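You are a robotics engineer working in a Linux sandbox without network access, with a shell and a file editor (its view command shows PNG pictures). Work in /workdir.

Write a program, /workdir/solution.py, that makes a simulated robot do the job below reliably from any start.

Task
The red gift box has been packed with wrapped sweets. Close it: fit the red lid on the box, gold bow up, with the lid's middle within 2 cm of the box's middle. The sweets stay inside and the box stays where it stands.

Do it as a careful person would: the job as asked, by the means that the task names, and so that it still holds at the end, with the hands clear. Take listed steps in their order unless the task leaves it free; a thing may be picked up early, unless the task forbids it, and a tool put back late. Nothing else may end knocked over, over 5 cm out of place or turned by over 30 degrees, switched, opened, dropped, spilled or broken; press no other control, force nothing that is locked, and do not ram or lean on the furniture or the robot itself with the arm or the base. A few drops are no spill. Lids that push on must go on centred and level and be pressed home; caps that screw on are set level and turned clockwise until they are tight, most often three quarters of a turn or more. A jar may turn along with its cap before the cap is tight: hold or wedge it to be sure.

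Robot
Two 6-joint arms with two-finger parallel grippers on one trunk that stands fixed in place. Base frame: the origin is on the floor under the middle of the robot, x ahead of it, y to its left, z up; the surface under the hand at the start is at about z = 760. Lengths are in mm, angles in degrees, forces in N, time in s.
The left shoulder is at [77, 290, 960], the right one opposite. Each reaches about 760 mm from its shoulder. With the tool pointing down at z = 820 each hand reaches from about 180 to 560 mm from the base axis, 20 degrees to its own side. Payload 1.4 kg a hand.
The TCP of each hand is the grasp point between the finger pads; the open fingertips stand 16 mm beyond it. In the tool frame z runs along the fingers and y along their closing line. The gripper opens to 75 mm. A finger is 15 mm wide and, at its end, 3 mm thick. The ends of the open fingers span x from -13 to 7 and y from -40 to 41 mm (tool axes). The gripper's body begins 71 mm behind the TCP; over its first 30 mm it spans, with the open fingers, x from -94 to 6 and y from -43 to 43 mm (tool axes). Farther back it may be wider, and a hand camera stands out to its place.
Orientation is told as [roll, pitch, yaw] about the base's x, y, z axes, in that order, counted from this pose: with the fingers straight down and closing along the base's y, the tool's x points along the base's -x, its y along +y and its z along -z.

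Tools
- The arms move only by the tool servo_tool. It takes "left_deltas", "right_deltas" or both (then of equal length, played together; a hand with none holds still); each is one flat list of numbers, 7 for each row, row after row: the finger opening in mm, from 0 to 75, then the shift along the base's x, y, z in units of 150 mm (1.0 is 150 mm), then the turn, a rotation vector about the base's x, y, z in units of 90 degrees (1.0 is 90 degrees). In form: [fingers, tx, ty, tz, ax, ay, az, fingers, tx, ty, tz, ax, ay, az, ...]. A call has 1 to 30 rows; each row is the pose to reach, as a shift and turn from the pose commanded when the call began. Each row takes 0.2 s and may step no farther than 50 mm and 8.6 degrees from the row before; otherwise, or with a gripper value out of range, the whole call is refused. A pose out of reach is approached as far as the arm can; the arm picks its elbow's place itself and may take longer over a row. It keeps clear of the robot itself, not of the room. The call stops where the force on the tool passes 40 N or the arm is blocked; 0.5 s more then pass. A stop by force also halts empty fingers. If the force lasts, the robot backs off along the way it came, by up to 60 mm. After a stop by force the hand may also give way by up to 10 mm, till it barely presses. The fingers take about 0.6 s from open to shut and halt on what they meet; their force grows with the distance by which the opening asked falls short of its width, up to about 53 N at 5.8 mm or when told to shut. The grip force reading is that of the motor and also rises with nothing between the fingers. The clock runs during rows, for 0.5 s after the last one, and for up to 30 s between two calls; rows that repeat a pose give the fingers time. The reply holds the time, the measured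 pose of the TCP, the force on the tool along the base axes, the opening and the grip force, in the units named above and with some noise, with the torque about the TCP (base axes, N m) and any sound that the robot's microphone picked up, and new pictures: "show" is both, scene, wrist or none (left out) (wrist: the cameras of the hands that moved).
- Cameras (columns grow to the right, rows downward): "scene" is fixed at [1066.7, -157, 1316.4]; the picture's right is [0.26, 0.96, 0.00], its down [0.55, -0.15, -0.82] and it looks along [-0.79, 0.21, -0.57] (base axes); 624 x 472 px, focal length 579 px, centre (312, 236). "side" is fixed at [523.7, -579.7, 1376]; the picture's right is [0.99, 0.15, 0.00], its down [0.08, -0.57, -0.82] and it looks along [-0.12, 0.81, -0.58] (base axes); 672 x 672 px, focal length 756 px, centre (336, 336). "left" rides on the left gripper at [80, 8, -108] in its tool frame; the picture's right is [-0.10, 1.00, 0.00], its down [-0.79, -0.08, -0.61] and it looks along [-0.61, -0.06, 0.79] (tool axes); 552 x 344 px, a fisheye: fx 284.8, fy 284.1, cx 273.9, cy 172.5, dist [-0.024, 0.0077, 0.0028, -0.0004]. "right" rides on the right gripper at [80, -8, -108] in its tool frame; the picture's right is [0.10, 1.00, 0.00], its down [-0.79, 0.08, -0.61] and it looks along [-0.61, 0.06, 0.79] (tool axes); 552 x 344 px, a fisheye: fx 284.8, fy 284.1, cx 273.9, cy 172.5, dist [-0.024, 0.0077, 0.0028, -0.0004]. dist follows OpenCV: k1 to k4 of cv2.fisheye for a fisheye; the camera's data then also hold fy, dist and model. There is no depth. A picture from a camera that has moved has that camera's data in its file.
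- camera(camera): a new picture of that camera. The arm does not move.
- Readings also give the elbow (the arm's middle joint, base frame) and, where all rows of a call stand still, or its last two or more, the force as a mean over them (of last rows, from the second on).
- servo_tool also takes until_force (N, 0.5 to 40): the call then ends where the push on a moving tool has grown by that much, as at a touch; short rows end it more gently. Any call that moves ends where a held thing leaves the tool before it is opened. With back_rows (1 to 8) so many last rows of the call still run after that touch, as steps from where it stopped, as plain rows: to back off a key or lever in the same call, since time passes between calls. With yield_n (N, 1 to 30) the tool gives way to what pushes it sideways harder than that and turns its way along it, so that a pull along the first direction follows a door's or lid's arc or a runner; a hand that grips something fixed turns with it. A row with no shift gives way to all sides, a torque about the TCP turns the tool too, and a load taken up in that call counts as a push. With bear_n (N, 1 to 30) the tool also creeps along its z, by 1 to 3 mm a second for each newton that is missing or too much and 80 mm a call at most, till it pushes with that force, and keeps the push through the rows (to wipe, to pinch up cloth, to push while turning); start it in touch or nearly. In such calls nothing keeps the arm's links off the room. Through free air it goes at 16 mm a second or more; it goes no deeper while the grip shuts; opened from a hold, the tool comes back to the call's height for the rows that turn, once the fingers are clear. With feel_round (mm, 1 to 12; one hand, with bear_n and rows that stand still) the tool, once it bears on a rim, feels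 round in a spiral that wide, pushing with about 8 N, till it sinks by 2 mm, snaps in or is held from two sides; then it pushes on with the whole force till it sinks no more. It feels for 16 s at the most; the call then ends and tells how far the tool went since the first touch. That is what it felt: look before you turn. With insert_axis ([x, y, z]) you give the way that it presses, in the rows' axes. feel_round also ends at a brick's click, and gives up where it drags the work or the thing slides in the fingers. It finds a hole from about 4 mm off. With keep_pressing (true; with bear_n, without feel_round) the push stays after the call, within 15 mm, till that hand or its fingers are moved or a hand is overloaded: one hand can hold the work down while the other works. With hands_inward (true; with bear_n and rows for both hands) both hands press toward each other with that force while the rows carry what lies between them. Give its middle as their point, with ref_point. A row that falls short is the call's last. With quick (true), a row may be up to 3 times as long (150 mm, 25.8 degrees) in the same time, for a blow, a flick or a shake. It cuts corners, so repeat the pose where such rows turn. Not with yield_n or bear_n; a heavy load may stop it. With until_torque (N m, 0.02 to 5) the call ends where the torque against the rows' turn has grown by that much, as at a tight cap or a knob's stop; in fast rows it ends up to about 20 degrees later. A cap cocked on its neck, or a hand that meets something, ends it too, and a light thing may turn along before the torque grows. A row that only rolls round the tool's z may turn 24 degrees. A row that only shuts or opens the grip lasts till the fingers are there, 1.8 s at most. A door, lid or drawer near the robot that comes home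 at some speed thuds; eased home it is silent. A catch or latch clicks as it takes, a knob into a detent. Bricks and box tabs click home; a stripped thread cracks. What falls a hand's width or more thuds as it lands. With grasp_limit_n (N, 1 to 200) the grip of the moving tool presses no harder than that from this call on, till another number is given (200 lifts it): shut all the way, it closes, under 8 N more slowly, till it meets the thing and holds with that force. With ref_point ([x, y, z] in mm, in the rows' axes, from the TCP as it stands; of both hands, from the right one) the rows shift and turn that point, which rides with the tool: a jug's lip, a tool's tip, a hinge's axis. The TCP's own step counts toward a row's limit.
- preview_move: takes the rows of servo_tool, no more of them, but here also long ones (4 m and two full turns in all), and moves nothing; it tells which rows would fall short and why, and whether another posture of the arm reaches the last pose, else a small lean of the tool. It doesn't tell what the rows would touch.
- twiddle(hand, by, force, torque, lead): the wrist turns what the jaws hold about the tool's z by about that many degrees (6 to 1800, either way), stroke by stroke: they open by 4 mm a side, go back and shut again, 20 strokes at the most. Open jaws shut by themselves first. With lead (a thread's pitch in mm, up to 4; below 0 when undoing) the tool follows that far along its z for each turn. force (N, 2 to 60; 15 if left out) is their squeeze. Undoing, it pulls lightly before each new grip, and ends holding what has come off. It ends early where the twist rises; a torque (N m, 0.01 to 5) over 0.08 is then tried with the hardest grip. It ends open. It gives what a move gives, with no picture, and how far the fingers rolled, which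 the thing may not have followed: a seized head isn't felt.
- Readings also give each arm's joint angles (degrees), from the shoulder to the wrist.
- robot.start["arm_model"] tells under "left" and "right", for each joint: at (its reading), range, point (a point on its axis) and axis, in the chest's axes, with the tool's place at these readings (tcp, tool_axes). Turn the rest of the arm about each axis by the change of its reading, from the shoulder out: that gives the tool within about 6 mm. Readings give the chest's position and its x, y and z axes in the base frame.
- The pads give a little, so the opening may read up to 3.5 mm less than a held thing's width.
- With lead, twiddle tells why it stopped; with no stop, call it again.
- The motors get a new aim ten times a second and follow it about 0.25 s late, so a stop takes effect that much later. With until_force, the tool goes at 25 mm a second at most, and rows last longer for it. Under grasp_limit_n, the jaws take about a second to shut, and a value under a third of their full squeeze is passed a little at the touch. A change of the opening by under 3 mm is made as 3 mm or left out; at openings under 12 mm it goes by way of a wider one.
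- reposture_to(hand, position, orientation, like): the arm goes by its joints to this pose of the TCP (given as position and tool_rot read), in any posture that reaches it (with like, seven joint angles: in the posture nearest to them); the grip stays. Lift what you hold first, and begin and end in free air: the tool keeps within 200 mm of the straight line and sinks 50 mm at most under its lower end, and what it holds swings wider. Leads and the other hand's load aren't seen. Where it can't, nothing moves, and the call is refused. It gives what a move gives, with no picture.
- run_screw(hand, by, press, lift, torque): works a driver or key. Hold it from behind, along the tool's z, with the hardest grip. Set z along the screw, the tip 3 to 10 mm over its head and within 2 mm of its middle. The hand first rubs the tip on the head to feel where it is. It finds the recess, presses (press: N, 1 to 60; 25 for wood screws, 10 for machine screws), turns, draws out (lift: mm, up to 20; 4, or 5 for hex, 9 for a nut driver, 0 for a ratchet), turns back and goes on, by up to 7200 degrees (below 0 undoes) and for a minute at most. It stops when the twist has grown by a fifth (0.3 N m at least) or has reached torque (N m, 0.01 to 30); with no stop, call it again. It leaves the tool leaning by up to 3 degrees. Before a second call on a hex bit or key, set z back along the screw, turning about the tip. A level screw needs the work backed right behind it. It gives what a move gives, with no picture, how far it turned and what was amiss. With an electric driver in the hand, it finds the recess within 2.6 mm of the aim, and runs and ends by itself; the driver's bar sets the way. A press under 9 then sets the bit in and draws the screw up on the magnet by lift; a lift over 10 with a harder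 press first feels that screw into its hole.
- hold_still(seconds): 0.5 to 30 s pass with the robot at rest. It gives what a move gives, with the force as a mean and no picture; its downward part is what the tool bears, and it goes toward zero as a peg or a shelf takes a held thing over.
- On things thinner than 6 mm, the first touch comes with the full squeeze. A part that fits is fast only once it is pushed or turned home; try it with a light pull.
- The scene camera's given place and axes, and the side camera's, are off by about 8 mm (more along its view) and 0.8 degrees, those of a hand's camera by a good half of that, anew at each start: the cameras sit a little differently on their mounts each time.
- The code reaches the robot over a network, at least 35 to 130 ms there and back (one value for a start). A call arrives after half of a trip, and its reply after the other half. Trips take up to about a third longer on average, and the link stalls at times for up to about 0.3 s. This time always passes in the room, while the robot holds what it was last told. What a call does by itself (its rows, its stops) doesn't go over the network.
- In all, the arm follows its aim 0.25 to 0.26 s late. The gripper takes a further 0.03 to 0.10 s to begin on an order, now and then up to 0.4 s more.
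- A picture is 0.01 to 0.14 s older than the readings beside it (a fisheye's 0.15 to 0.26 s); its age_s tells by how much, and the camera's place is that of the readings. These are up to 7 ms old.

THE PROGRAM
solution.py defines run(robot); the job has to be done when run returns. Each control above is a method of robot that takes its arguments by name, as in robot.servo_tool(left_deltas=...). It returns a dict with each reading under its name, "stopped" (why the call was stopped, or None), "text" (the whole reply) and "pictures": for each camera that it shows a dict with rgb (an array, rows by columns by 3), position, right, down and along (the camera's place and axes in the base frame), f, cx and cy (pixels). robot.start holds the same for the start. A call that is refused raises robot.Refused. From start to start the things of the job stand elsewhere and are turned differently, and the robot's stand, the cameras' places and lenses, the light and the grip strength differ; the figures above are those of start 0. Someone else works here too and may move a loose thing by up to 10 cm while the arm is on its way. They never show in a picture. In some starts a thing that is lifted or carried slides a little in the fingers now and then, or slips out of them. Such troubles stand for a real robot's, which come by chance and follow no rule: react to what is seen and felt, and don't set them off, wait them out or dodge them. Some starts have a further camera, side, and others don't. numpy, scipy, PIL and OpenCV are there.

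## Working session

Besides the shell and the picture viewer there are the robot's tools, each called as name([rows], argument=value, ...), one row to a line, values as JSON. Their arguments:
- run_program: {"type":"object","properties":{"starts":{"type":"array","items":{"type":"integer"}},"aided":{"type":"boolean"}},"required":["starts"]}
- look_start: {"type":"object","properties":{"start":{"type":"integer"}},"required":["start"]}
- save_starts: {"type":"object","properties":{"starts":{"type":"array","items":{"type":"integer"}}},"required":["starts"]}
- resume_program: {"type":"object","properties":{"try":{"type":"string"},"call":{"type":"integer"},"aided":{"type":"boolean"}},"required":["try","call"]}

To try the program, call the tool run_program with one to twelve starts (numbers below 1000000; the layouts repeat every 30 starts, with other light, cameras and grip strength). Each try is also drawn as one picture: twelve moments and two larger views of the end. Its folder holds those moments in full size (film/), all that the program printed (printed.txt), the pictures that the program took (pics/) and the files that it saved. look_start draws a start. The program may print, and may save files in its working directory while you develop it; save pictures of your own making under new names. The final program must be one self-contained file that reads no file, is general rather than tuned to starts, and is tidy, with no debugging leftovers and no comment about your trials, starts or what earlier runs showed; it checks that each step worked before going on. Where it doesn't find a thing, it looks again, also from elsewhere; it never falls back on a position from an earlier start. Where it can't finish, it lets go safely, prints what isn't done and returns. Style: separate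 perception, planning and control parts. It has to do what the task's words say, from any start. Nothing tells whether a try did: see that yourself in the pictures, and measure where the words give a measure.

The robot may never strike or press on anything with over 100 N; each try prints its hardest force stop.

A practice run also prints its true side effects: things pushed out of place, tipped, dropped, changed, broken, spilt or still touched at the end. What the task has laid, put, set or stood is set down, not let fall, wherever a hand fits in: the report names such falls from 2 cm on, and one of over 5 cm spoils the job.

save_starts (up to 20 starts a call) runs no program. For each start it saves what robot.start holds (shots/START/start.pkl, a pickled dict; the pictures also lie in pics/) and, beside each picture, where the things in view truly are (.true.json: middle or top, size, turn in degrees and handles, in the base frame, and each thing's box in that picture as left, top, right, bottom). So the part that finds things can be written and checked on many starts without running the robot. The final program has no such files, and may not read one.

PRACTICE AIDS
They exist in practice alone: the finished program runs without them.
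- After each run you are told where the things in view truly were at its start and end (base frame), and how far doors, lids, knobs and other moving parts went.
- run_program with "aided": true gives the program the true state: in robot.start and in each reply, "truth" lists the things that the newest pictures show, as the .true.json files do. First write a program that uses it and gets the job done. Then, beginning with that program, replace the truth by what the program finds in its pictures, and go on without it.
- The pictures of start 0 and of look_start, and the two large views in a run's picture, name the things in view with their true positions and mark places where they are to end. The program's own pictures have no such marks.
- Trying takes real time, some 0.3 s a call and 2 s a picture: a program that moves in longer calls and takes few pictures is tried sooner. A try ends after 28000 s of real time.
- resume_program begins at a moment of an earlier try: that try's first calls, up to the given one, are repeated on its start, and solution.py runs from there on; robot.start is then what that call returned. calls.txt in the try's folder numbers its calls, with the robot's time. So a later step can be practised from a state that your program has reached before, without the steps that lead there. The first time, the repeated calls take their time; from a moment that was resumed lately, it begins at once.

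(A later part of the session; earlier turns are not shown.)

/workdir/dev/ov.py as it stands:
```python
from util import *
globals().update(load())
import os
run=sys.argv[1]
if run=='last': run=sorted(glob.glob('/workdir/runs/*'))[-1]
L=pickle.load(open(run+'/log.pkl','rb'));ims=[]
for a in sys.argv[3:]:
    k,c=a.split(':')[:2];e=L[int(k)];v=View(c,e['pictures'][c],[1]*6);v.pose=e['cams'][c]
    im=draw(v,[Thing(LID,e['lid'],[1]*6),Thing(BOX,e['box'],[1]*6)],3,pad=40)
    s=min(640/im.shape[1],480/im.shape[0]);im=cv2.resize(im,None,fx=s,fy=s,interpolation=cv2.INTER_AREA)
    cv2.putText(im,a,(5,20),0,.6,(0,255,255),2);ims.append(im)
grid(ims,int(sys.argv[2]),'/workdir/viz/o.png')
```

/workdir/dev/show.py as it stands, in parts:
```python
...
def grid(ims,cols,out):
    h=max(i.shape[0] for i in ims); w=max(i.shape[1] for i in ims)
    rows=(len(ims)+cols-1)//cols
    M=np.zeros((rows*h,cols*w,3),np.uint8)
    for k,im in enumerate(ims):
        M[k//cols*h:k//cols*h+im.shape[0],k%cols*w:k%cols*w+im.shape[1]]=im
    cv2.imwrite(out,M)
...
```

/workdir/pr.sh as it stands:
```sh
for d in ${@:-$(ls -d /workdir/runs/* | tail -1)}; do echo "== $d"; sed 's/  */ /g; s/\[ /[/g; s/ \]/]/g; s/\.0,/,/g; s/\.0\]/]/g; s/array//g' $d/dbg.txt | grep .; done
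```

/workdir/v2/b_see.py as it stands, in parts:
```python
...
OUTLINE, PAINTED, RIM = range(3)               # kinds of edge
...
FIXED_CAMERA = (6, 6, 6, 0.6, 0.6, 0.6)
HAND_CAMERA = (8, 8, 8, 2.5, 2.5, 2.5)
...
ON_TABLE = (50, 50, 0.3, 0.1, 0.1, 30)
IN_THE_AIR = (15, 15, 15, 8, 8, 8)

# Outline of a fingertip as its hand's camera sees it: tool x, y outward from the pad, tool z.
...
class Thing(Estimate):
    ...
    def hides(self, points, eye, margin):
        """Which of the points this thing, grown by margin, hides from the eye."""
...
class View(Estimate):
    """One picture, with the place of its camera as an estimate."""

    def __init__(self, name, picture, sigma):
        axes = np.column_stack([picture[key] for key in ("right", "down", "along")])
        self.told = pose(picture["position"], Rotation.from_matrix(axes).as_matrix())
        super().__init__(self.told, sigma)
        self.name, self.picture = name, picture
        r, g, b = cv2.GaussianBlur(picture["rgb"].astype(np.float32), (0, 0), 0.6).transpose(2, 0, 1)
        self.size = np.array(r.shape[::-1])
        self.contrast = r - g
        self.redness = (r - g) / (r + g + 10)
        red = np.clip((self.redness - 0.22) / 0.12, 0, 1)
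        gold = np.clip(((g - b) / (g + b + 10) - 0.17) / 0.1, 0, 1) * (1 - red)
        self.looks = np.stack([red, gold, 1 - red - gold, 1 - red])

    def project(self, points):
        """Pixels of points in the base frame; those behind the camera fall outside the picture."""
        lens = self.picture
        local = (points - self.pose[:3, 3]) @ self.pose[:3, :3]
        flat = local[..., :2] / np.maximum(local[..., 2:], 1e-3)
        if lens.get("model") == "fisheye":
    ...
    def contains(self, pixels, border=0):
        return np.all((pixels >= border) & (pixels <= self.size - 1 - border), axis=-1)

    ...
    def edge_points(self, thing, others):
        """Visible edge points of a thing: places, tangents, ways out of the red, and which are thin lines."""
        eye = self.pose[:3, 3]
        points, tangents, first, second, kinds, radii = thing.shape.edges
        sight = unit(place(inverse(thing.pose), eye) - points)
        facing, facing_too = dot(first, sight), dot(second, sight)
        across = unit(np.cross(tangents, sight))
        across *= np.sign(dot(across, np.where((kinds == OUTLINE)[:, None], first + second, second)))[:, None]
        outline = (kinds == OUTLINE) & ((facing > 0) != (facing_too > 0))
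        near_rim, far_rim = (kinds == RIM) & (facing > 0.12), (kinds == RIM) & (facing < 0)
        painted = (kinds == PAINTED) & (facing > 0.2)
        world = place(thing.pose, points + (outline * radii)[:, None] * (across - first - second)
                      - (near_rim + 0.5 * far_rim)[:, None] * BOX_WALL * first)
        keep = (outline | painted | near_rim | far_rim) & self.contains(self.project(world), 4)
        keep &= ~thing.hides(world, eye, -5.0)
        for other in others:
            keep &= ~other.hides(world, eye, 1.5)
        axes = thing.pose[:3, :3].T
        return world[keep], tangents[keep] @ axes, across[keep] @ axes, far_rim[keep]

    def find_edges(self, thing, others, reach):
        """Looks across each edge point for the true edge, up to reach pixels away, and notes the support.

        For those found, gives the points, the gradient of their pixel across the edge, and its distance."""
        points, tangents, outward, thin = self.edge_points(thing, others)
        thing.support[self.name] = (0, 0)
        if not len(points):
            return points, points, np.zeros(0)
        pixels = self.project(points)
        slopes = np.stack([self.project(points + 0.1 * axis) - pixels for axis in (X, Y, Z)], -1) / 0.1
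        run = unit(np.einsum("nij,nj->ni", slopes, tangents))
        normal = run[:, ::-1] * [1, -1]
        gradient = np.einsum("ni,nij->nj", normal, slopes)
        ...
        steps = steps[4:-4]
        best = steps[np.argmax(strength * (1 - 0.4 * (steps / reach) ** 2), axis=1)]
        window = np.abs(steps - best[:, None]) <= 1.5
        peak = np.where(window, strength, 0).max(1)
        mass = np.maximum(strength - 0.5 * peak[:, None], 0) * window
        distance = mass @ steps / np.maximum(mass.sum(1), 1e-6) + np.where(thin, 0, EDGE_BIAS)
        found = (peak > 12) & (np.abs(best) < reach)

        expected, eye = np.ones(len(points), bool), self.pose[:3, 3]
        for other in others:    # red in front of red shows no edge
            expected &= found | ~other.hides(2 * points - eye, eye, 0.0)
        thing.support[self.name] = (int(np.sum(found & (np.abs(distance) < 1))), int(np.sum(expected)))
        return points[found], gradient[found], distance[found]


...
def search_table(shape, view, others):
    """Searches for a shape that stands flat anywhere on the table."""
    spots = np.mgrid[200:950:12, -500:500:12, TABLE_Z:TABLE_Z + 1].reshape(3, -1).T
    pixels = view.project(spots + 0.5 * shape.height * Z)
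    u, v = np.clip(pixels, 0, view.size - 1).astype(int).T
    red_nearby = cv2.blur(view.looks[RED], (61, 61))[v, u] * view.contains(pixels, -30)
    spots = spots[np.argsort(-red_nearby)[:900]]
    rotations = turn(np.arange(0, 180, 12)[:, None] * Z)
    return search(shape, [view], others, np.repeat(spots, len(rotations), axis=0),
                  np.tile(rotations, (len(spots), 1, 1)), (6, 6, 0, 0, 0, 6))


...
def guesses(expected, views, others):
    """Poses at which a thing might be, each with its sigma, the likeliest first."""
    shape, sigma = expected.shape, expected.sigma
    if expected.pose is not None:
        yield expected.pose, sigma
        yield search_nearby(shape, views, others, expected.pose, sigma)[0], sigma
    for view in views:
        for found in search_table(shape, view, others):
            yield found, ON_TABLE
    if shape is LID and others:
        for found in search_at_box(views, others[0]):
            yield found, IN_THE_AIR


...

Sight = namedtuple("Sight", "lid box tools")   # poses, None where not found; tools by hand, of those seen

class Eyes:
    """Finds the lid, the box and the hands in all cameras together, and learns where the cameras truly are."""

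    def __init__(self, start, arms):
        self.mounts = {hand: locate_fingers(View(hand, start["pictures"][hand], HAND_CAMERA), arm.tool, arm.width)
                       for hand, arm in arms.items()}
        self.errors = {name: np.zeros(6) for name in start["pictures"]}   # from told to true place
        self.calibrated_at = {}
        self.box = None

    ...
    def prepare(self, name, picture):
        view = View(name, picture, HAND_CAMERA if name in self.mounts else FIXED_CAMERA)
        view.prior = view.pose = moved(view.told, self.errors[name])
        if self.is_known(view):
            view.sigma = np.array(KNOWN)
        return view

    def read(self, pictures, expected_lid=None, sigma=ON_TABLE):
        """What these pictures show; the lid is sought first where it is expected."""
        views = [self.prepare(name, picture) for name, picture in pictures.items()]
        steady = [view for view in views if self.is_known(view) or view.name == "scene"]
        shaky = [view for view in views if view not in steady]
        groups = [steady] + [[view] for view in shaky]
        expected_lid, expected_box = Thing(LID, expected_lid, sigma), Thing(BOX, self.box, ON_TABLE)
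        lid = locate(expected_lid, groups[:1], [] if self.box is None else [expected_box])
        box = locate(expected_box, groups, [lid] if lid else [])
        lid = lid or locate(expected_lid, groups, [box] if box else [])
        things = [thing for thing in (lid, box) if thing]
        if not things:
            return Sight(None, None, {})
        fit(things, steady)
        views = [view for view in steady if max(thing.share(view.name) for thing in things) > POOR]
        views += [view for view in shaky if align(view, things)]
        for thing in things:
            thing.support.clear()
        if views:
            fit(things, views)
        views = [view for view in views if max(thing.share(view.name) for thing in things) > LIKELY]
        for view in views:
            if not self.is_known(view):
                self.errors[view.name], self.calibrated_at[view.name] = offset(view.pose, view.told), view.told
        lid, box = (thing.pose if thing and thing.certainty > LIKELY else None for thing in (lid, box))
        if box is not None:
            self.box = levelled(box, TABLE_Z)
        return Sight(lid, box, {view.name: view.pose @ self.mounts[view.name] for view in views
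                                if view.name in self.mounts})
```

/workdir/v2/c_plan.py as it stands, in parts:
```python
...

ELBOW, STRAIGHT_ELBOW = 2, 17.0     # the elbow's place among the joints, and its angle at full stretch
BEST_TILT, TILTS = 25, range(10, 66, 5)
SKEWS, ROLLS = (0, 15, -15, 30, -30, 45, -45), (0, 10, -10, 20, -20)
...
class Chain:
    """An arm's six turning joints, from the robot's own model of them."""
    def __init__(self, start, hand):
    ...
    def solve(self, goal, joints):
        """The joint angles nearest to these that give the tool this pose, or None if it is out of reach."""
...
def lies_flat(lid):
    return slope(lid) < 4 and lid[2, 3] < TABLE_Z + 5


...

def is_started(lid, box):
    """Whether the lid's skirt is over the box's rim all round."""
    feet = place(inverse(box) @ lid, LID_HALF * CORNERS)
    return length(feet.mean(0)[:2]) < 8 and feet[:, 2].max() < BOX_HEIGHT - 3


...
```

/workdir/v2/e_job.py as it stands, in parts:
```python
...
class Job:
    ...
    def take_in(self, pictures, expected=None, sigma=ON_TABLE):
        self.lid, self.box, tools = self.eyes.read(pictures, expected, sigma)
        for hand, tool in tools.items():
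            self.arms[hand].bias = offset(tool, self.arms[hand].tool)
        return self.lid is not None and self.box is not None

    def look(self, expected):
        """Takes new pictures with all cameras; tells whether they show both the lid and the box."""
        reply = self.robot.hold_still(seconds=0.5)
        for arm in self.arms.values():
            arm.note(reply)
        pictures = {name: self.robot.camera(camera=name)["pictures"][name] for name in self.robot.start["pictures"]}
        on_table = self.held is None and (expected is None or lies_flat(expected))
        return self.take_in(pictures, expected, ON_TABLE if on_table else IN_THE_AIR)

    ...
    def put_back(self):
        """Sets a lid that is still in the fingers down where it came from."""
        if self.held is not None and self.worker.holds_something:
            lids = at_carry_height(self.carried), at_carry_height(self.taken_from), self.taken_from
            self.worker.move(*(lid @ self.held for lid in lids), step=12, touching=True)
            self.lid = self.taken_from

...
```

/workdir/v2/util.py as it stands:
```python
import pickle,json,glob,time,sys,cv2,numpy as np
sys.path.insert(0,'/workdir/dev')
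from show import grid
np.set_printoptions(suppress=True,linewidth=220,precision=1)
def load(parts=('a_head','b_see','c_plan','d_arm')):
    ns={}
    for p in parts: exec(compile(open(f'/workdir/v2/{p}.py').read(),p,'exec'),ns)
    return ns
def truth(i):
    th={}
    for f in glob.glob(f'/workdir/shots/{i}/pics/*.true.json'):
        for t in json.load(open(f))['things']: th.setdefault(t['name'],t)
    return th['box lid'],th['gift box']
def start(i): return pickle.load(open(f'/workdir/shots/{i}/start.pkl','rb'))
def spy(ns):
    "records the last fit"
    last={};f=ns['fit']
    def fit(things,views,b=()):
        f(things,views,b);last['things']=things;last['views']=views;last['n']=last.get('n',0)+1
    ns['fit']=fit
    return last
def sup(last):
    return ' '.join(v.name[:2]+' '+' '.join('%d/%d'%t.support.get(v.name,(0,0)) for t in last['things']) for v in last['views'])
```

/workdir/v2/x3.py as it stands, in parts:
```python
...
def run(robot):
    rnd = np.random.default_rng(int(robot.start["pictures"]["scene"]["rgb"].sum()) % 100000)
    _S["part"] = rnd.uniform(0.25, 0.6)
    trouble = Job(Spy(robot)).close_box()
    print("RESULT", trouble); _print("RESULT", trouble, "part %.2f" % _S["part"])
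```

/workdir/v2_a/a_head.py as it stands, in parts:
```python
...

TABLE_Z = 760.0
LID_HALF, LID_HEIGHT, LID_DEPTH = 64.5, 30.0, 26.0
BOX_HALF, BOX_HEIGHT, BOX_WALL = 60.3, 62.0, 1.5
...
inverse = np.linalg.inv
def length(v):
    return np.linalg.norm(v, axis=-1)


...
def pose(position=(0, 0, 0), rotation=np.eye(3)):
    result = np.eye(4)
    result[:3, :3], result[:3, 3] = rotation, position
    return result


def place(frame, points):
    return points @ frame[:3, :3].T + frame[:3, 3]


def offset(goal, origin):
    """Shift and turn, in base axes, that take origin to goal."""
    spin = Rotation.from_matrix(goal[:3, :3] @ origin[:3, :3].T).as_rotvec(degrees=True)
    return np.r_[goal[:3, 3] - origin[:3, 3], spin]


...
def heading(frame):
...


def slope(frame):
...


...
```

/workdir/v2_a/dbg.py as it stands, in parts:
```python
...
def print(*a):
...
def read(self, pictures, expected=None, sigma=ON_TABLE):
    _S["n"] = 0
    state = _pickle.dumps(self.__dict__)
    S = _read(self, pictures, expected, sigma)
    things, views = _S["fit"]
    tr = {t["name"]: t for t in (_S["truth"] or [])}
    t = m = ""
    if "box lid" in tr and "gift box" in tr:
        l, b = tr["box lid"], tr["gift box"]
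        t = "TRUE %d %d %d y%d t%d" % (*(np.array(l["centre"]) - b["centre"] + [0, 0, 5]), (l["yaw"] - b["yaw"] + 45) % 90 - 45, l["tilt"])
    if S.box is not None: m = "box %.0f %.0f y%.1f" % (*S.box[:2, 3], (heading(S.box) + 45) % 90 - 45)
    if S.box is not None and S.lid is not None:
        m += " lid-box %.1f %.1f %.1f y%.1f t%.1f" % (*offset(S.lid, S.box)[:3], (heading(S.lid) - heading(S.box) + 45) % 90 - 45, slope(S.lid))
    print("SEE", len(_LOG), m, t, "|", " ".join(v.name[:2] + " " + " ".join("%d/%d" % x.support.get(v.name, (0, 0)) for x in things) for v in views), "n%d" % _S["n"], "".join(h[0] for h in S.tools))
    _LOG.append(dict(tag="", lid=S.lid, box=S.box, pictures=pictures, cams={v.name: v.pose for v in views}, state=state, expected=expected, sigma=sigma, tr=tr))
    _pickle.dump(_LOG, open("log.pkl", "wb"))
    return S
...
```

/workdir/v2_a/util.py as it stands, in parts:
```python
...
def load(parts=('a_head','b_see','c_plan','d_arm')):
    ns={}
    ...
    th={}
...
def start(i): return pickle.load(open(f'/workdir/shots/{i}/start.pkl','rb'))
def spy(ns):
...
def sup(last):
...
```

```bash
cd /workdir && sh pr.sh runs/017_start87 | cut -c1-175 | sed -n 14,58p; echo ...; sh pr.sh runs/017_start87 | cut -c1-175 | tail -22
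```

```text
 mv l [-86 -19 -1 -2 -3 -18] miss [-1. 0.3 -1.9] 0.7 F [5 -2 -2] w 17.1 
DROP at 0.4579394721447906
 grip 0 0.5 0.0
SETBACK the lid slipped out of the fingers
 mv l [0 0 41 0 0 0] miss [0.3 -1.8 3.5] 0.6 F [0 0 -3] w 0.5 
 mv l [-94 173 7 25 9 -24] miss [0.1 0.1 4.] 0.5 F [-2 -1 -2] w 75.1 
SEE 4 box 488 -50 y-0.0 lid-box 95.0 40.4 31.1 y24.1 t29.2 TRUE 108 47 28 y24 t29 | sc 103/109 55/77 ri 50/64 75/100 si 3/97 62/133 le 93/108 67/88 n21 rl
PLAN plan_pinch left tilt 62 skew 11 back 8 
 mv l [131 -174 -29 -29 3 22] miss [2.1 0.3 0.7] 0.8 F [-10 3 0] w 46.6 
SEE 5 box 488 -50 y-0.3 lid-box 95.4 40.8 31.4 y23.9 t29.4 TRUE 108 47 28 y24 t29 | sc 73/96 44/77 ri 51/65 77/101 si 51/100 30/134 le 52/53 8/23 n13 rl
 mv l [-2 -5 -48 -1 1 -1] miss [-1.6 -1.1 -0.] 0.4 F [0 0 0] w 46.6 
SEE 6 box 488 -50 y-0.3 lid-box 95.6 41.3 31.3 y23.8 t29.2 TRUE 108 47 28 y24 t29 | sc 57/80 24/78 ri 51/65 77/101 si 31/95 27/134 le 82/90 2/14 n13 rl
 mv l [-10 -4 -24 0 0 0] miss [0. 0.2 -0.2] 0.3 F [8 -2 -2] w 46.6 
 grip 0 18.2 29.2
 mv l [-7 -3 55 4 -8 0] miss [-1. 0.8 -5.7] 0.6 F [7 -2 -2] w 15.5 
SEE 7 box 488 -50 y-0.1 lid-box 103.2 44.8 75.8 y24.6 t5.1 TRUE 106 46 76 y25 t5 | sc 77/90 40/74 ri 73/97 80/114 si 41/112 64/144 le 53/71 18/28 n13 rl
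 mv l [-116 -34 7 -4 -11 -24] miss [-0.2 -0.4 1.2] 0.2 F [0 1 -2] w 15.5 
SEE 8 box 489 -58 y0.6 lid-box -0.7 5.7 0.2 y-0.7 t0.0 TRUE -7 7 86 y0 t9 | sc 32/60 32/86 si 43/61 10/66 ri 1/11 49/86 n15 r
SETBACK the lid slipped out of the fingers
 mv l [125 39 -47 2 15 23] miss [1.7 -2.1 13.9] 1.6 F [-5 2 3] w 15.3 
 grip 43.3 43.4 0.1
 mv l [0 0 59 0 0 0] miss [2.5 0.9 0.3] 0.7 F [1 -1 -2] w 43.4 
 mv l [-129 171 10 33 4 -17] miss [-0.4 0.3 2.3] 0.1 F [5 -1 1] w 75.1 
SEE 9 box 489 -55 y0.0 lid-box 104.9 39.8 31.5 y23.9 t29.1 TRUE 117 45 28 y24 t29 | sc 101/109 62/89 ri 58/69 78/104 si 9/108 67/139 le 80/100 76/95 n13 rl
PLAN plan_pinch left tilt 65 skew 5 back 7 
 mv l [142 -164 -32 -37 10 25] miss [-0.9 0.7 -2.8] 0.6 F [-8 3 0] w 45.0 
SEE 10 box 489 -56 y0.1 lid-box 105.2 40.0 31.5 y23.4 t29.2 TRUE 117 45 28 y24 t29 | sc 61/87 33/89 ri 56/69 80/105 si 35/107 34/141 le 52/54 2/14 n13 rl
 mv l [0 -4 -44 -1 1 -1] miss [1.5 -0.9 3.5] 0.6 F [0 1 1] w 45.0 
SEE 11 box 489 -55 y0.1 lid-box 105.1 40.0 31.5 y23.6 t29.2 TRUE 117 45 28 y24 t29 | sc 50/83 10/89 ri 56/69 82/105 si 35/106 25/140 le 50/60 1/11 n13 rl
 mv l [-13 -3 -28 0 1 -1] miss [0.7 -0.9 2.2] 0.7 F [8 -1 -1] w 45.0 
 mv l [-1 1 -2 0 1 0] miss [0.7 -0.6 0.5] 0.4 F [2 0 1] w 45.0 
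 grip 0 17.6 30.8
 mv l [-14 -6 61 8 -18 0] miss [-1.1 0.6 -3.5] 0.7 F [6 -2 -2] w 17.6 
SEE 12 box 489 -56 y0.1 lid-box 100.6 40.9 84.0 y19.5 t10.0 TRUE 105 41 84 y20 t10 | sc 75/90 44/75 ri 72/96 84/118 si 34/108 71/148 le 48/48 19/44 n13 rl
 mv l [-118 -31 -1 -5 -16 -19] miss [-0.2 1.2 -0.3] 0.2 F [4 -2 -2] w 17.5 
SEE 13 box 489 -56 y-0.1 lid-box -5.6 6.0 84.7 y0.8 t7.6 TRUE -8 9 85 y1 t8 | sc 82/120 110/125 ri 46/119 80/81 si 18/61 44/89 le 44/48 20/32 n15 rl
 mv l [0 0 -21 0 0 -1] miss [-1.8 1.8 -3.9] 0.4 F [-5 1 1] w 17.5 
 mv l [2 -2 4 0 0 0] miss [-2. 0.1 -1.7] 0.4 F [1 -1 -4] w 17.5 
 mv l [2 0 2 0 0 0] miss [0.4 1.2 -1.3] 0.3 F [-4 1 2] w 17.5 
 mv l [12 -14 -18 5 5 0] miss [-0.1 0. 0.7] 0.3 F [-4 1 0] w 17.5 
SEE 14 TRUE -1 0 45 y-1 t1 | sc 49/126 si 39/126 ri 37/120 le 35/48 n22 l
SEE 15 TRUE 0 0 45 y-1 t1 | sc 49/109 12/139 le 35/48 0/11 si 39/115 0/145 ri 23/93 0/79 n14 l
SETBACK the lid or the box went out of sight
 mv l [121 39 17 -7 19 24] miss [-0.9 -0.5 0.3] 0.3 F [-5 1 1] w 17.5 
 grip 45.5 45.5 0.0
...
SETBACK the lid or the box was moved
 mv l [0 0 24 0 0 0] miss [-0.4 -0.3 -4.2] 0.3 F [2 0 -2] w 45.2 
 mv l [-169 168 14 38 -6 -36] miss [-0.2 0.7 2.] 0.3 F [5 -1 0] w 75.1 
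SEE 54 box 495 -70 y-4.0 lid-box 187.6 74.4 0.5 y35.2 t0.2 TRUE 188 74 0 y35 t0 | sc 122/123 144/164 ri 75/94 93/118 si 66/120 71/164 le 116/120 90/118 n6 rl
PLAN plan_pinch left tilt 55 skew 15 back 28 
 mv l [186 -136 -59 -22 -10 42] miss [-2.6 -0.3 -3.3] 0.5 F [-7 3 1] w 75.1 
SEE 55 box 495 -70 y-4.3 lid-box 187.7 74.5 0.3 y35.3 t0.2 TRUE 188 74 0 y35 t0 | sc 99/123 60/164 ri 75/94 93/118 si 85/120 58/164 le 77/79 33/40 n13 rl
 mv l [5 -4 -43 -2 -1 -1] miss [-2.9 1.8 -5.8] 1.1 F [-2 0 2] w 75.1 
SEE 56 box 495 -70 y-4.1 lid-box 187.8 74.3 0.4 y35.2 t0.1 TRUE 188 74 0 y35 t0 | sc 97/123 31/164 ri 75/94 91/118 si 49/120 36/164 le 98/102 34/48 n13 rl
 mv l [4 1 -22 0 -1 0] miss [-0.8 0.7 -1.5] 0.5 F [-1 1 2] w 75.1 
 grip 0 16.9 30.5
 mv l [0 0 94 0 0 0] miss [0.9 0.4 -0.3] 0.2 F [0 0 -3] w 16.9 
SEE 57 box 495 -71 y-4.3 lid-box 194.1 78.9 92.2 y42.5 t0.4 TRUE 194 79 92 y42 t0 | sc 93/122 77/156 ri 43/94 92/118 si 69/120 58/164 le 49/81 21/31 n13 rl
 mv l [-185 -61 -11 -3 -7 -42] miss [1. -0.8 -0.4] 0.4 F [4 -3 0] w 16.9 
SEE 58 box 494 -74 y-3.5 lid-box -0.4 7.9 0.1 y-0.7 t0.0 TRUE -3 10 85 y0 t9 | sc 43/62 15/75 ri 0/13 81/118 si 42/62 15/73 le 0/0 37/79 n15 r
SETBACK the lid slipped out of the fingers
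 mv l [182 59 -82 3 7 50] miss [-0.4 -0.5 0.7] 0.4 F [-2 2 3] w 16.9 
 grip 44.9 45.0 0.1
 mv l [0 0 121 0 0 0] miss [1.1 0.2 6.3] 0.8 F [-2 2 -2] w 45.0 
 mv l [-183 136 4 22 15 -48] miss [-2.7 -0.1 -1.9] 0.7 F [7 -2 0] w 75.1 
SEE 59 box 495 -70 y-3.9 lid-box 187.7 73.7 -0.7 y-38.5 t0.4 TRUE 188 74 0 y-38 t0 | sc 126/126 138/164 ri 79/95 95/118 si 57/117 66/164 le 108/114 94/118 n6 rl
RESULT the lid slipped out of the fingers
```

View /workdir/runs/017_start87/film.png

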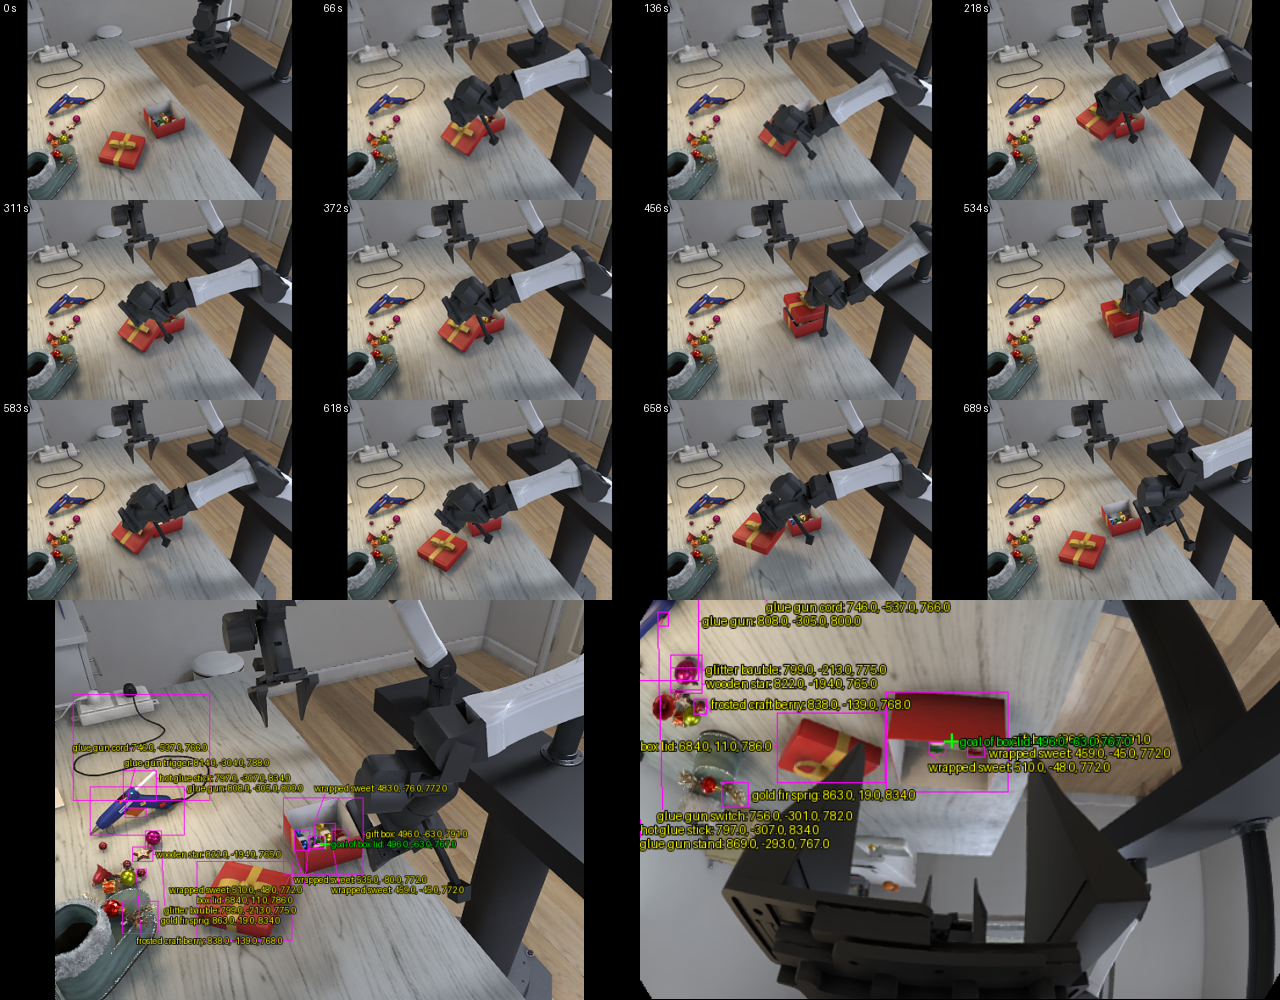

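```bash
cd /workdir && cat v2/ov.py; python3 v2/ov.py 017_start87 4 13:scene 13:side 13:right 13:left 14:scene 14:side 14:right 14:left 58:scene 58:side 58:right 58:left
```

```text
from util import *
globals().update(load(('a_head','b_see')))
run=sys.argv[1]
run=sorted(glob.glob('/workdir/runs/*'))[-1] if run=='last' else glob.glob('/workdir/runs/%03d_*'%int(run))[0]
L=pickle.load(open(run+'/log.pkl','rb'));ims=[]
for a in sys.argv[3:]:
    k,c=a.split(':')[:2];e=L[int(k)];v=View(c,e['pictures'][c],[1]*6);v.pose=e['cams'].get(c,v.pose);sc=3
    things=[Thing(s,e[n],[1]*6) for s,n in((LID,'lid'),(BOX,'box')) if e[n] is not None]
    im=cv2.resize(v.picture['rgb'][:,:,::-1],None,fx=sc,fy=sc,interpolation=cv2.INTER_CUBIC);allp=[]
    for t in things:
        o=[x for x in things if x is not t];px=v.project(v.edge_points(t,o)[0]);allp.append(px)
        p,_,d=v.find_edges(t,o,3)
        for pts,col in((px,(255,0,0)),(v.project(p),(255,0,255)),(v.project(p[np.abs(d)<1]),(0,255,0))):
            for q in pts: cv2.circle(im,tuple(np.round(((q+.5)*sc-.5)*16).astype(int)),24,col,-1,cv2.LINE_AA,4)
    if allp and len(np.vstack(allp)) and a.count(':')<2:
        q=np.vstack(allp);lo=np.maximum(q.min(0)-45,0).astype(int)*sc;hi=(q.max(0)+45).astype(int)*sc;im=im[lo[1]:hi[1],lo[0]:hi[0]].copy()
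    s=min(600/im.shape[1],440/im.shape[0]);im=cv2.resize(im,None,fx=s,fy=s,interpolation=cv2.INTER_AREA)
    cv2.putText(im,a,(5,20),0,.6,(0,255,255),2);ims.append(im)
grid(ims,int(sys.argv[2]),'/workdir/viz/o.png')Traceback (most recent call last):
  File "/workdir/v2/ov.py", line 4, in <module>
    run=sorted(glob.glob('/workdir/runs/*'))[-1] if run=='last' else glob.glob('/workdir/runs/%03d_*'%int(run))[0]
                                                                                                      ~~~^^^^^
ValueError: invalid literal for int() with base 10: '017_start87'
```

View /workdir/viz/o.png

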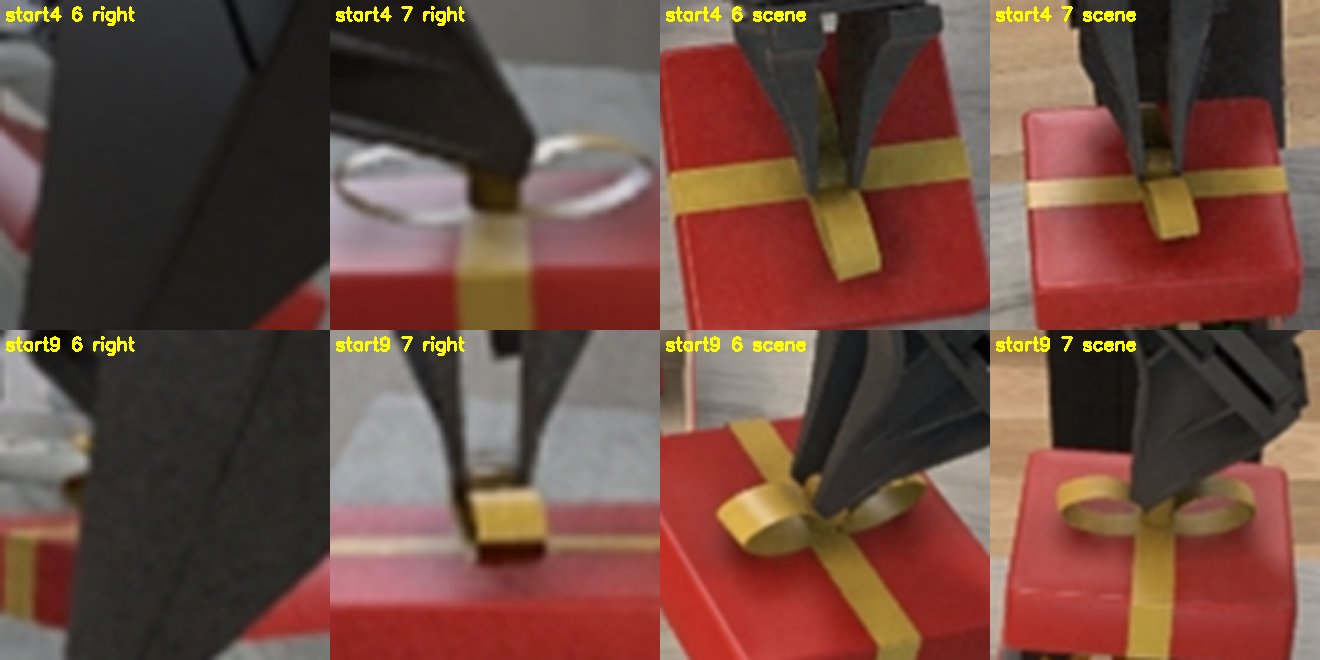

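```bash
cd /workdir && sed -i "s|else glob.glob('/workdir/runs/%03d_\*'%int(run))\[0\]|else glob.glob('/workdir/runs/%s*'%run)[0]|" v2/ov.py && python3 v2/ov.py 017_start87 4 13:scene 13:side 13:right 13:left 14:scene:f 14:side:f 14:right:f 14:left:f 58:scene 58:side 58:right:f 58:left:f
```

```text
(no output)
```

View /workdir/viz/o.png

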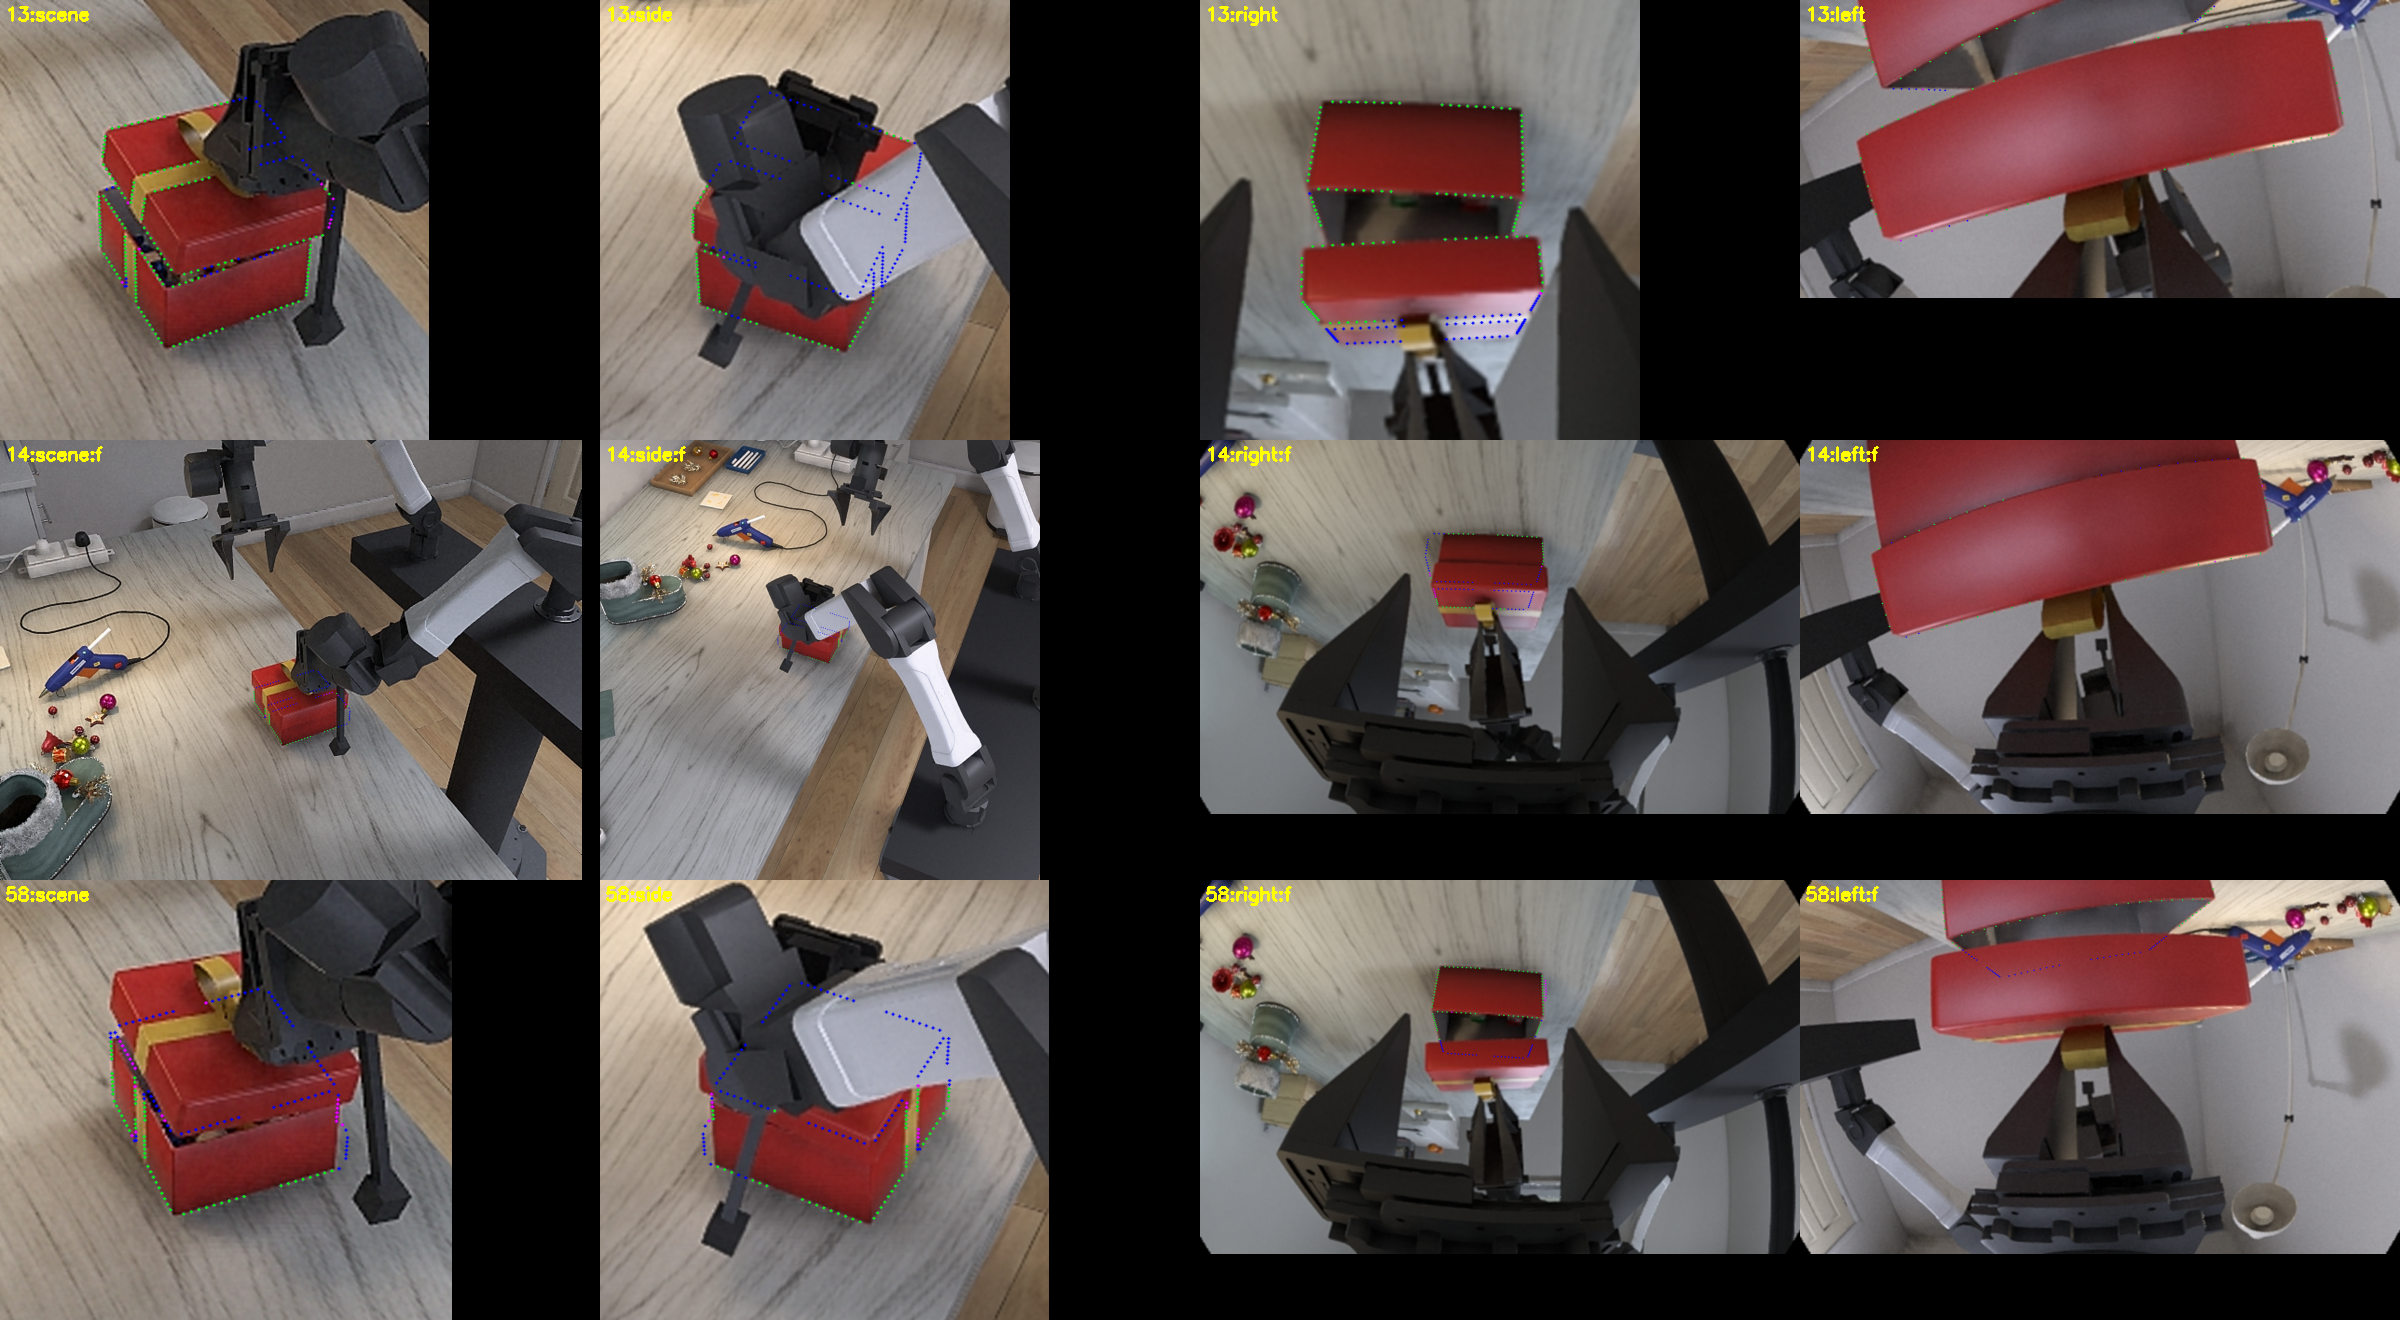

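```bash
cd /workdir && python3 - <<'EOF'
import sys; sys.path.insert(0,'/workdir/v2')
from util import *
ns=load(('a_head','b_see','c_plan'));globals().update(ns)
c=Chain(start(2),'left');T,p,a=c.links(c.rest);print(place(inverse(T),p))
def sub(f,a,b):
    s=open(f).read(); assert s.count(a)==1,(f,a,s.count(a)); open(f,'w').write(s.replace(a,b))
f='v2/b_see.py'
sub(f,'''    def __init__(self, name, picture, sigma):
        axes''','''    def __init__(self, name, picture, sigma, spheres=()):
        axes''')
sub(f,'''    """One picture, with the place of its camera as an estimate."""''','''    """One picture, with the place of its camera as an estimate; spheres stand for the arms that may block it."""''')
sub(f,'''1 - red - gold, 1 - red])
''','''1 - red - gold, 1 - red])
        self.blocked = np.zeros(r.shape, np.uint8)
        for centre, radius in spheres:
            pixel, distance = self.project(centre), length(centre - self.pose[:3, 3])
            if distance > radius and self.contains(pixel, -200):
                cv2.circle(self.blocked, pixel.astype(int), int(picture["f"] * np.arcsin(radius / distance)), 1, -1)
''')
sub(f,'''        """Visible edge points of a thing: places, tangents, ways out of the red, and which are thin lines."""''',
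'''        """Edge points of a thing that face the camera: places, tangents, ways out of the red, which are thin
        lines, and which may not show, for an arm in the way or for glare on a face seen at a slant."""''')
sub(f,'''        axes = thing.pose[:3, :3].T
        return world[keep], tangents[keep] @ axes, across[keep] @ axes, far_rim[keep]
''','''        axes, (u, v) = thing.pose[:3, :3].T, self.project(world[keep]).astype(int).T
        slanted = (np.where(outline, np.maximum(facing, facing_too), facing) < 0.35) & (kinds != RIM)
        doubtful = slanted[keep] | (self.blocked[v, u] > 0)
        return world[keep], tangents[keep] @ axes, across[keep] @ axes, far_rim[keep], doubtful
''')
sub(f,'''outward, thin = self.edge_points''','''outward, thin, doubtful = self.edge_points''')
sub(f,'''        expected, eye = np.ones(len(points), bool), self.pose[:3, 3]
        for other in others:    # red in front of red shows no edge
            expected &= found | ~other.hides(2 * points - eye, eye, 0.0)
        thing.support[self.name] = (int(np.sum(found & (np.abs(distance) < 1))), int(np.sum(expected)))
''','''        for other in others:    # red in front of red shows no edge
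            doubtful |= other.hides(2 * points - self.pose[:3, 3], self.pose[:3, 3], 0.0)
        thing.support[self.name] = (int(np.sum(found & (np.abs(distance) < 1))), int(np.sum(found | ~doubtful)))
''')
sub(f,'''    """Searches for a shape that stands flat anywhere on the table."""
    spots = np.mgrid[200:950:12, -500:500:12, TABLE_Z:TABLE_Z + 1].reshape(3, -1).T
''','''    """Searches for a shape that stands flat anywhere on the table where there is room for it."""
    spots = np.mgrid[200:950:12, -500:500:12, TABLE_Z:TABLE_Z + 1].reshape(3, -1).T
    for other in others:
        if other.pose[2, 3] < TABLE_Z + 5:
            spots = spots[length(spots - other.pose[:3, 3]) > 1.8 * BOX_HALF]
''')
sub(f,'''expected.pose, sigma)[0], sigma
''','''expected.pose, sigma)[0], sigma
    if tuple(sigma) == IN_THE_HAND:
        return
''')
sub(f,'''IN_THE_AIR = (15, 15, 15, 8, 8, 8)
''','''ANYHOW = (20, 20, 20, 10, 10, 10)
IN_THE_HAND = (15, 15, 15, 8, 8, 8)
''')
sub(f,'yield found, IN_THE_AIR','yield found, ANYHOW')
sub(f,'''Sight = namedtuple''','''def arm_spheres(arm):
    """Centres and radii of spheres that cover an arm from its elbow to its fingertips."""
    joints = arm.chain.links(arm.joints)[1][ELBOW:]
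    links = [(centre, 45) for a, b in zip(joints, joints[1:]) for centre in np.linspace(a, b, 8)]
    hand = [((x, side * 20, -95), 42) for x in (-65, -20) for side in (1, -1)]
    hand += [((x, side * (arm.width / 2 + y), z), radius) for side in (1, -1)
             for x, y, z, radius in ((-2, 2, 6, 11), (-12, 5, -14, 19), (-25, 8, -45, 30))]
    return links + [(place(arm.tool, np.array(centre)), radius) for centre, radius in hand]


Sight = namedtuple''')
sub(f,'''    def __init__(self, start, arms):
''','''    def __init__(self, start, arms):
        self.arms = arms
''')
sub(f,'''        view = View(name, picture, HAND_CAMERA if name in self.mounts else FIXED_CAMERA)
''','''        spheres = [sphere for arm in self.arms.values() for sphere in arm_spheres(arm)]
        view = View(name, picture, HAND_CAMERA if name in self.arms else FIXED_CAMERA, spheres)
''')
sub(f,'if view.name in self.mounts})','if view.name in self.arms})')
sub('v2/c_plan.py','''ELBOW, STRAIGHT_ELBOW = 2, 17.0     # the elbow's place among the joints, and its angle at full stretch
''','''STRAIGHT_ELBOW = 17.0               # the elbow's angle at full stretch
''')
sub('v2/a_head.py','''TABLE_Z = 760.0
''','''ELBOW = 2       # its place among an arm's turning joints
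TABLE_Z = 760.0
''')
f='v2/e_job.py'
sub(f,'''        on_table = self.held is None and (expected is None or lies_flat(expected))
        return self.take_in(pictures, expected, ON_TABLE if on_table else IN_THE_AIR)''','''        if self.held is not None:
            return self.take_in(pictures, expected, IN_THE_HAND)
        return self.take_in(pictures, expected, ON_TABLE if expected is None or lies_flat(expected) else ANYHOW)''')
sub(f,'''        """Sets a lid that is still in the fingers down where it came from."""
        if self.held is not None and self.worker.holds_something:
''','''        """Sets a lid that hangs in the fingers down where it came from, unless it already rests on the box."""
        if self.held is not None and self.worker.holds_something and not rests_on(self.carried, self.eyes.box):
''')
sub('v2/c_plan.py','''def is_started(''','''def rests_on(lid, box):
    """Whether the lid is over the box's middle and no higher than its rim."""
    foot = offset(lid, box)
    return length(foot[:2]) < 20 and foot[2] < BOX_HEIGHT + 5


def is_started(''')
f='v2/dbg.py'
sub(f,'''    state = _pickle.dumps(self.__dict__)
''','''    state = _pickle.dumps({k: v for k, v in self.__dict__.items() if k != "arms"})
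    arms = {h: (a.tool, a.joints, a.width) for h, a in self.arms.items()}
''')
sub(f,'state=state,','state=state, arms=arms,')
EOF
cat > v2/t4.py <<'EOF'
"replays logged looks: t4.py glob [k ...]"
from util import *
import os,multiprocessing as mp
ns=load(('a_head','b_see','c_plan'));last=spy(ns);globals().update(ns)
st=start(0);chains={h:Chain(st,h) for h in('left','right')}
class A: pass
def setup(e,drop=()):
    E=Eyes.__new__(Eyes);E.__dict__.update(pickle.loads(e['state']));E.arms={};held=False
    l=e['tr'].get('box lid')
    for h,c in chains.items():
        a=E.arms[h]=A();a.chain=c
        if 'arms' in e: a.tool,a.joints,a.width=e['arms'][h];continue
        a.tool=View(h,e['pictures'][h],[1]*6).told@E.mounts[h];j=c.solve(a.tool,c.rest);a.joints=c.rest if j is None else j
        dist=length(a.tool[:3,3]-l['centre']) if l else 999
        mine=dist<45 and tuple(e['sigma'])!=ON_TABLE;held|=mine
        a.width=17 if mine else 45 if dist<130 else 75
    s=tuple(e['sigma'])
    if 'arms' not in e and s!=ON_TABLE: s=IN_THE_HAND if held else ANYHOW
    return E,{k:v for k,v in e['pictures'].items() if k not in drop},s
def one(run):
    out=[];L=pickle.load(open(run+'/log.pkl','rb'));bad=0;T=0;sh=[];er=[]
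    for k,e in enumerate(L):
        if len(sys.argv)>2 and str(k) not in sys.argv[2:]: continue
        if 'box lid' not in e['tr'] or 'gift box' not in e['tr']: continue
        E,pics,s=setup(e,os.environ.get('DROP','').split());last['n']=0;t0=time.process_time()
        S=E.read(pics,e['expected'],s);T=max(T,time.process_time()-t0)
        l,b=e['tr']['box lid'],e['tr']['gift box']
        if S.lid is None or S.box is None: err=None
        else:
            err=np.r_[place(S.lid,26*Z)-place(S.box,31*Z)-(np.array(l['centre'])-b['centre']),(heading(S.lid)-heading(S.box)-l['yaw']+b['yaw']+45)%90-45,slope(S.lid)-l['tilt']]
            sh.append(min(t.certainty for t in last['things']));er.append(np.abs(err).max())
        if err is None or np.abs(err).max()>3 or len(sys.argv)>2:
            out.append('   %d %s z%d %s n%d %s'%(k,err,l['centre'][2],sup(last),last['n'],''.join(h[0] for h in S.tools)))
    return '\n'.join(['%s n%d minshare %.2f maxerr %.1f maxT %.1f'%(run.split('/')[-1],len(L),min(sh+[1]),max(er+[0]),T)]+out)
if __name__=='__main__':
    with mp.Pool(2) as p:
        for r in p.imap(one,[r for g in sys.argv[1].split(',') for r in sorted(glob.glob('/workdir/runs/'+g))]): print(r,flush=True)
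EOF
cd v2 && python3 - <<'EOF'
from t4 import *
L=pickle.load(open('/workdir/runs/017_start87/log.pkl','rb'));ims=[]
for k in (5,14):
    E,pics,s=setup(L[k])
    for c in('scene','side','right','left'):
        v=E.prepare(c,pics[c]);im=pics[c]['rgb'][:,:,::-1].copy();cs,_=cv2.findContours(v.blocked,cv2.RETR_LIST,cv2.CHAIN_APPROX_NONE);cv2.drawContours(im,cs,-1,(0,255,0),1);ims.append(cv2.resize(im,None,fx=400/im.shape[1],fy=400/im.shape[1],interpolation=cv2.INTER_AREA))
grid(ims,4,'/workdir/viz/o.png')
EOF
```

```text
[[ 242.4  155.3   45.9]
 [ 224.3  145.4    5.3]
 [ 177.8  119.2 -253.3]
 [ -43.9   -0.3 -240.3]
 [ -78.8  -18.7 -166.2]
 [ -44.     0.  -131. ]]
```

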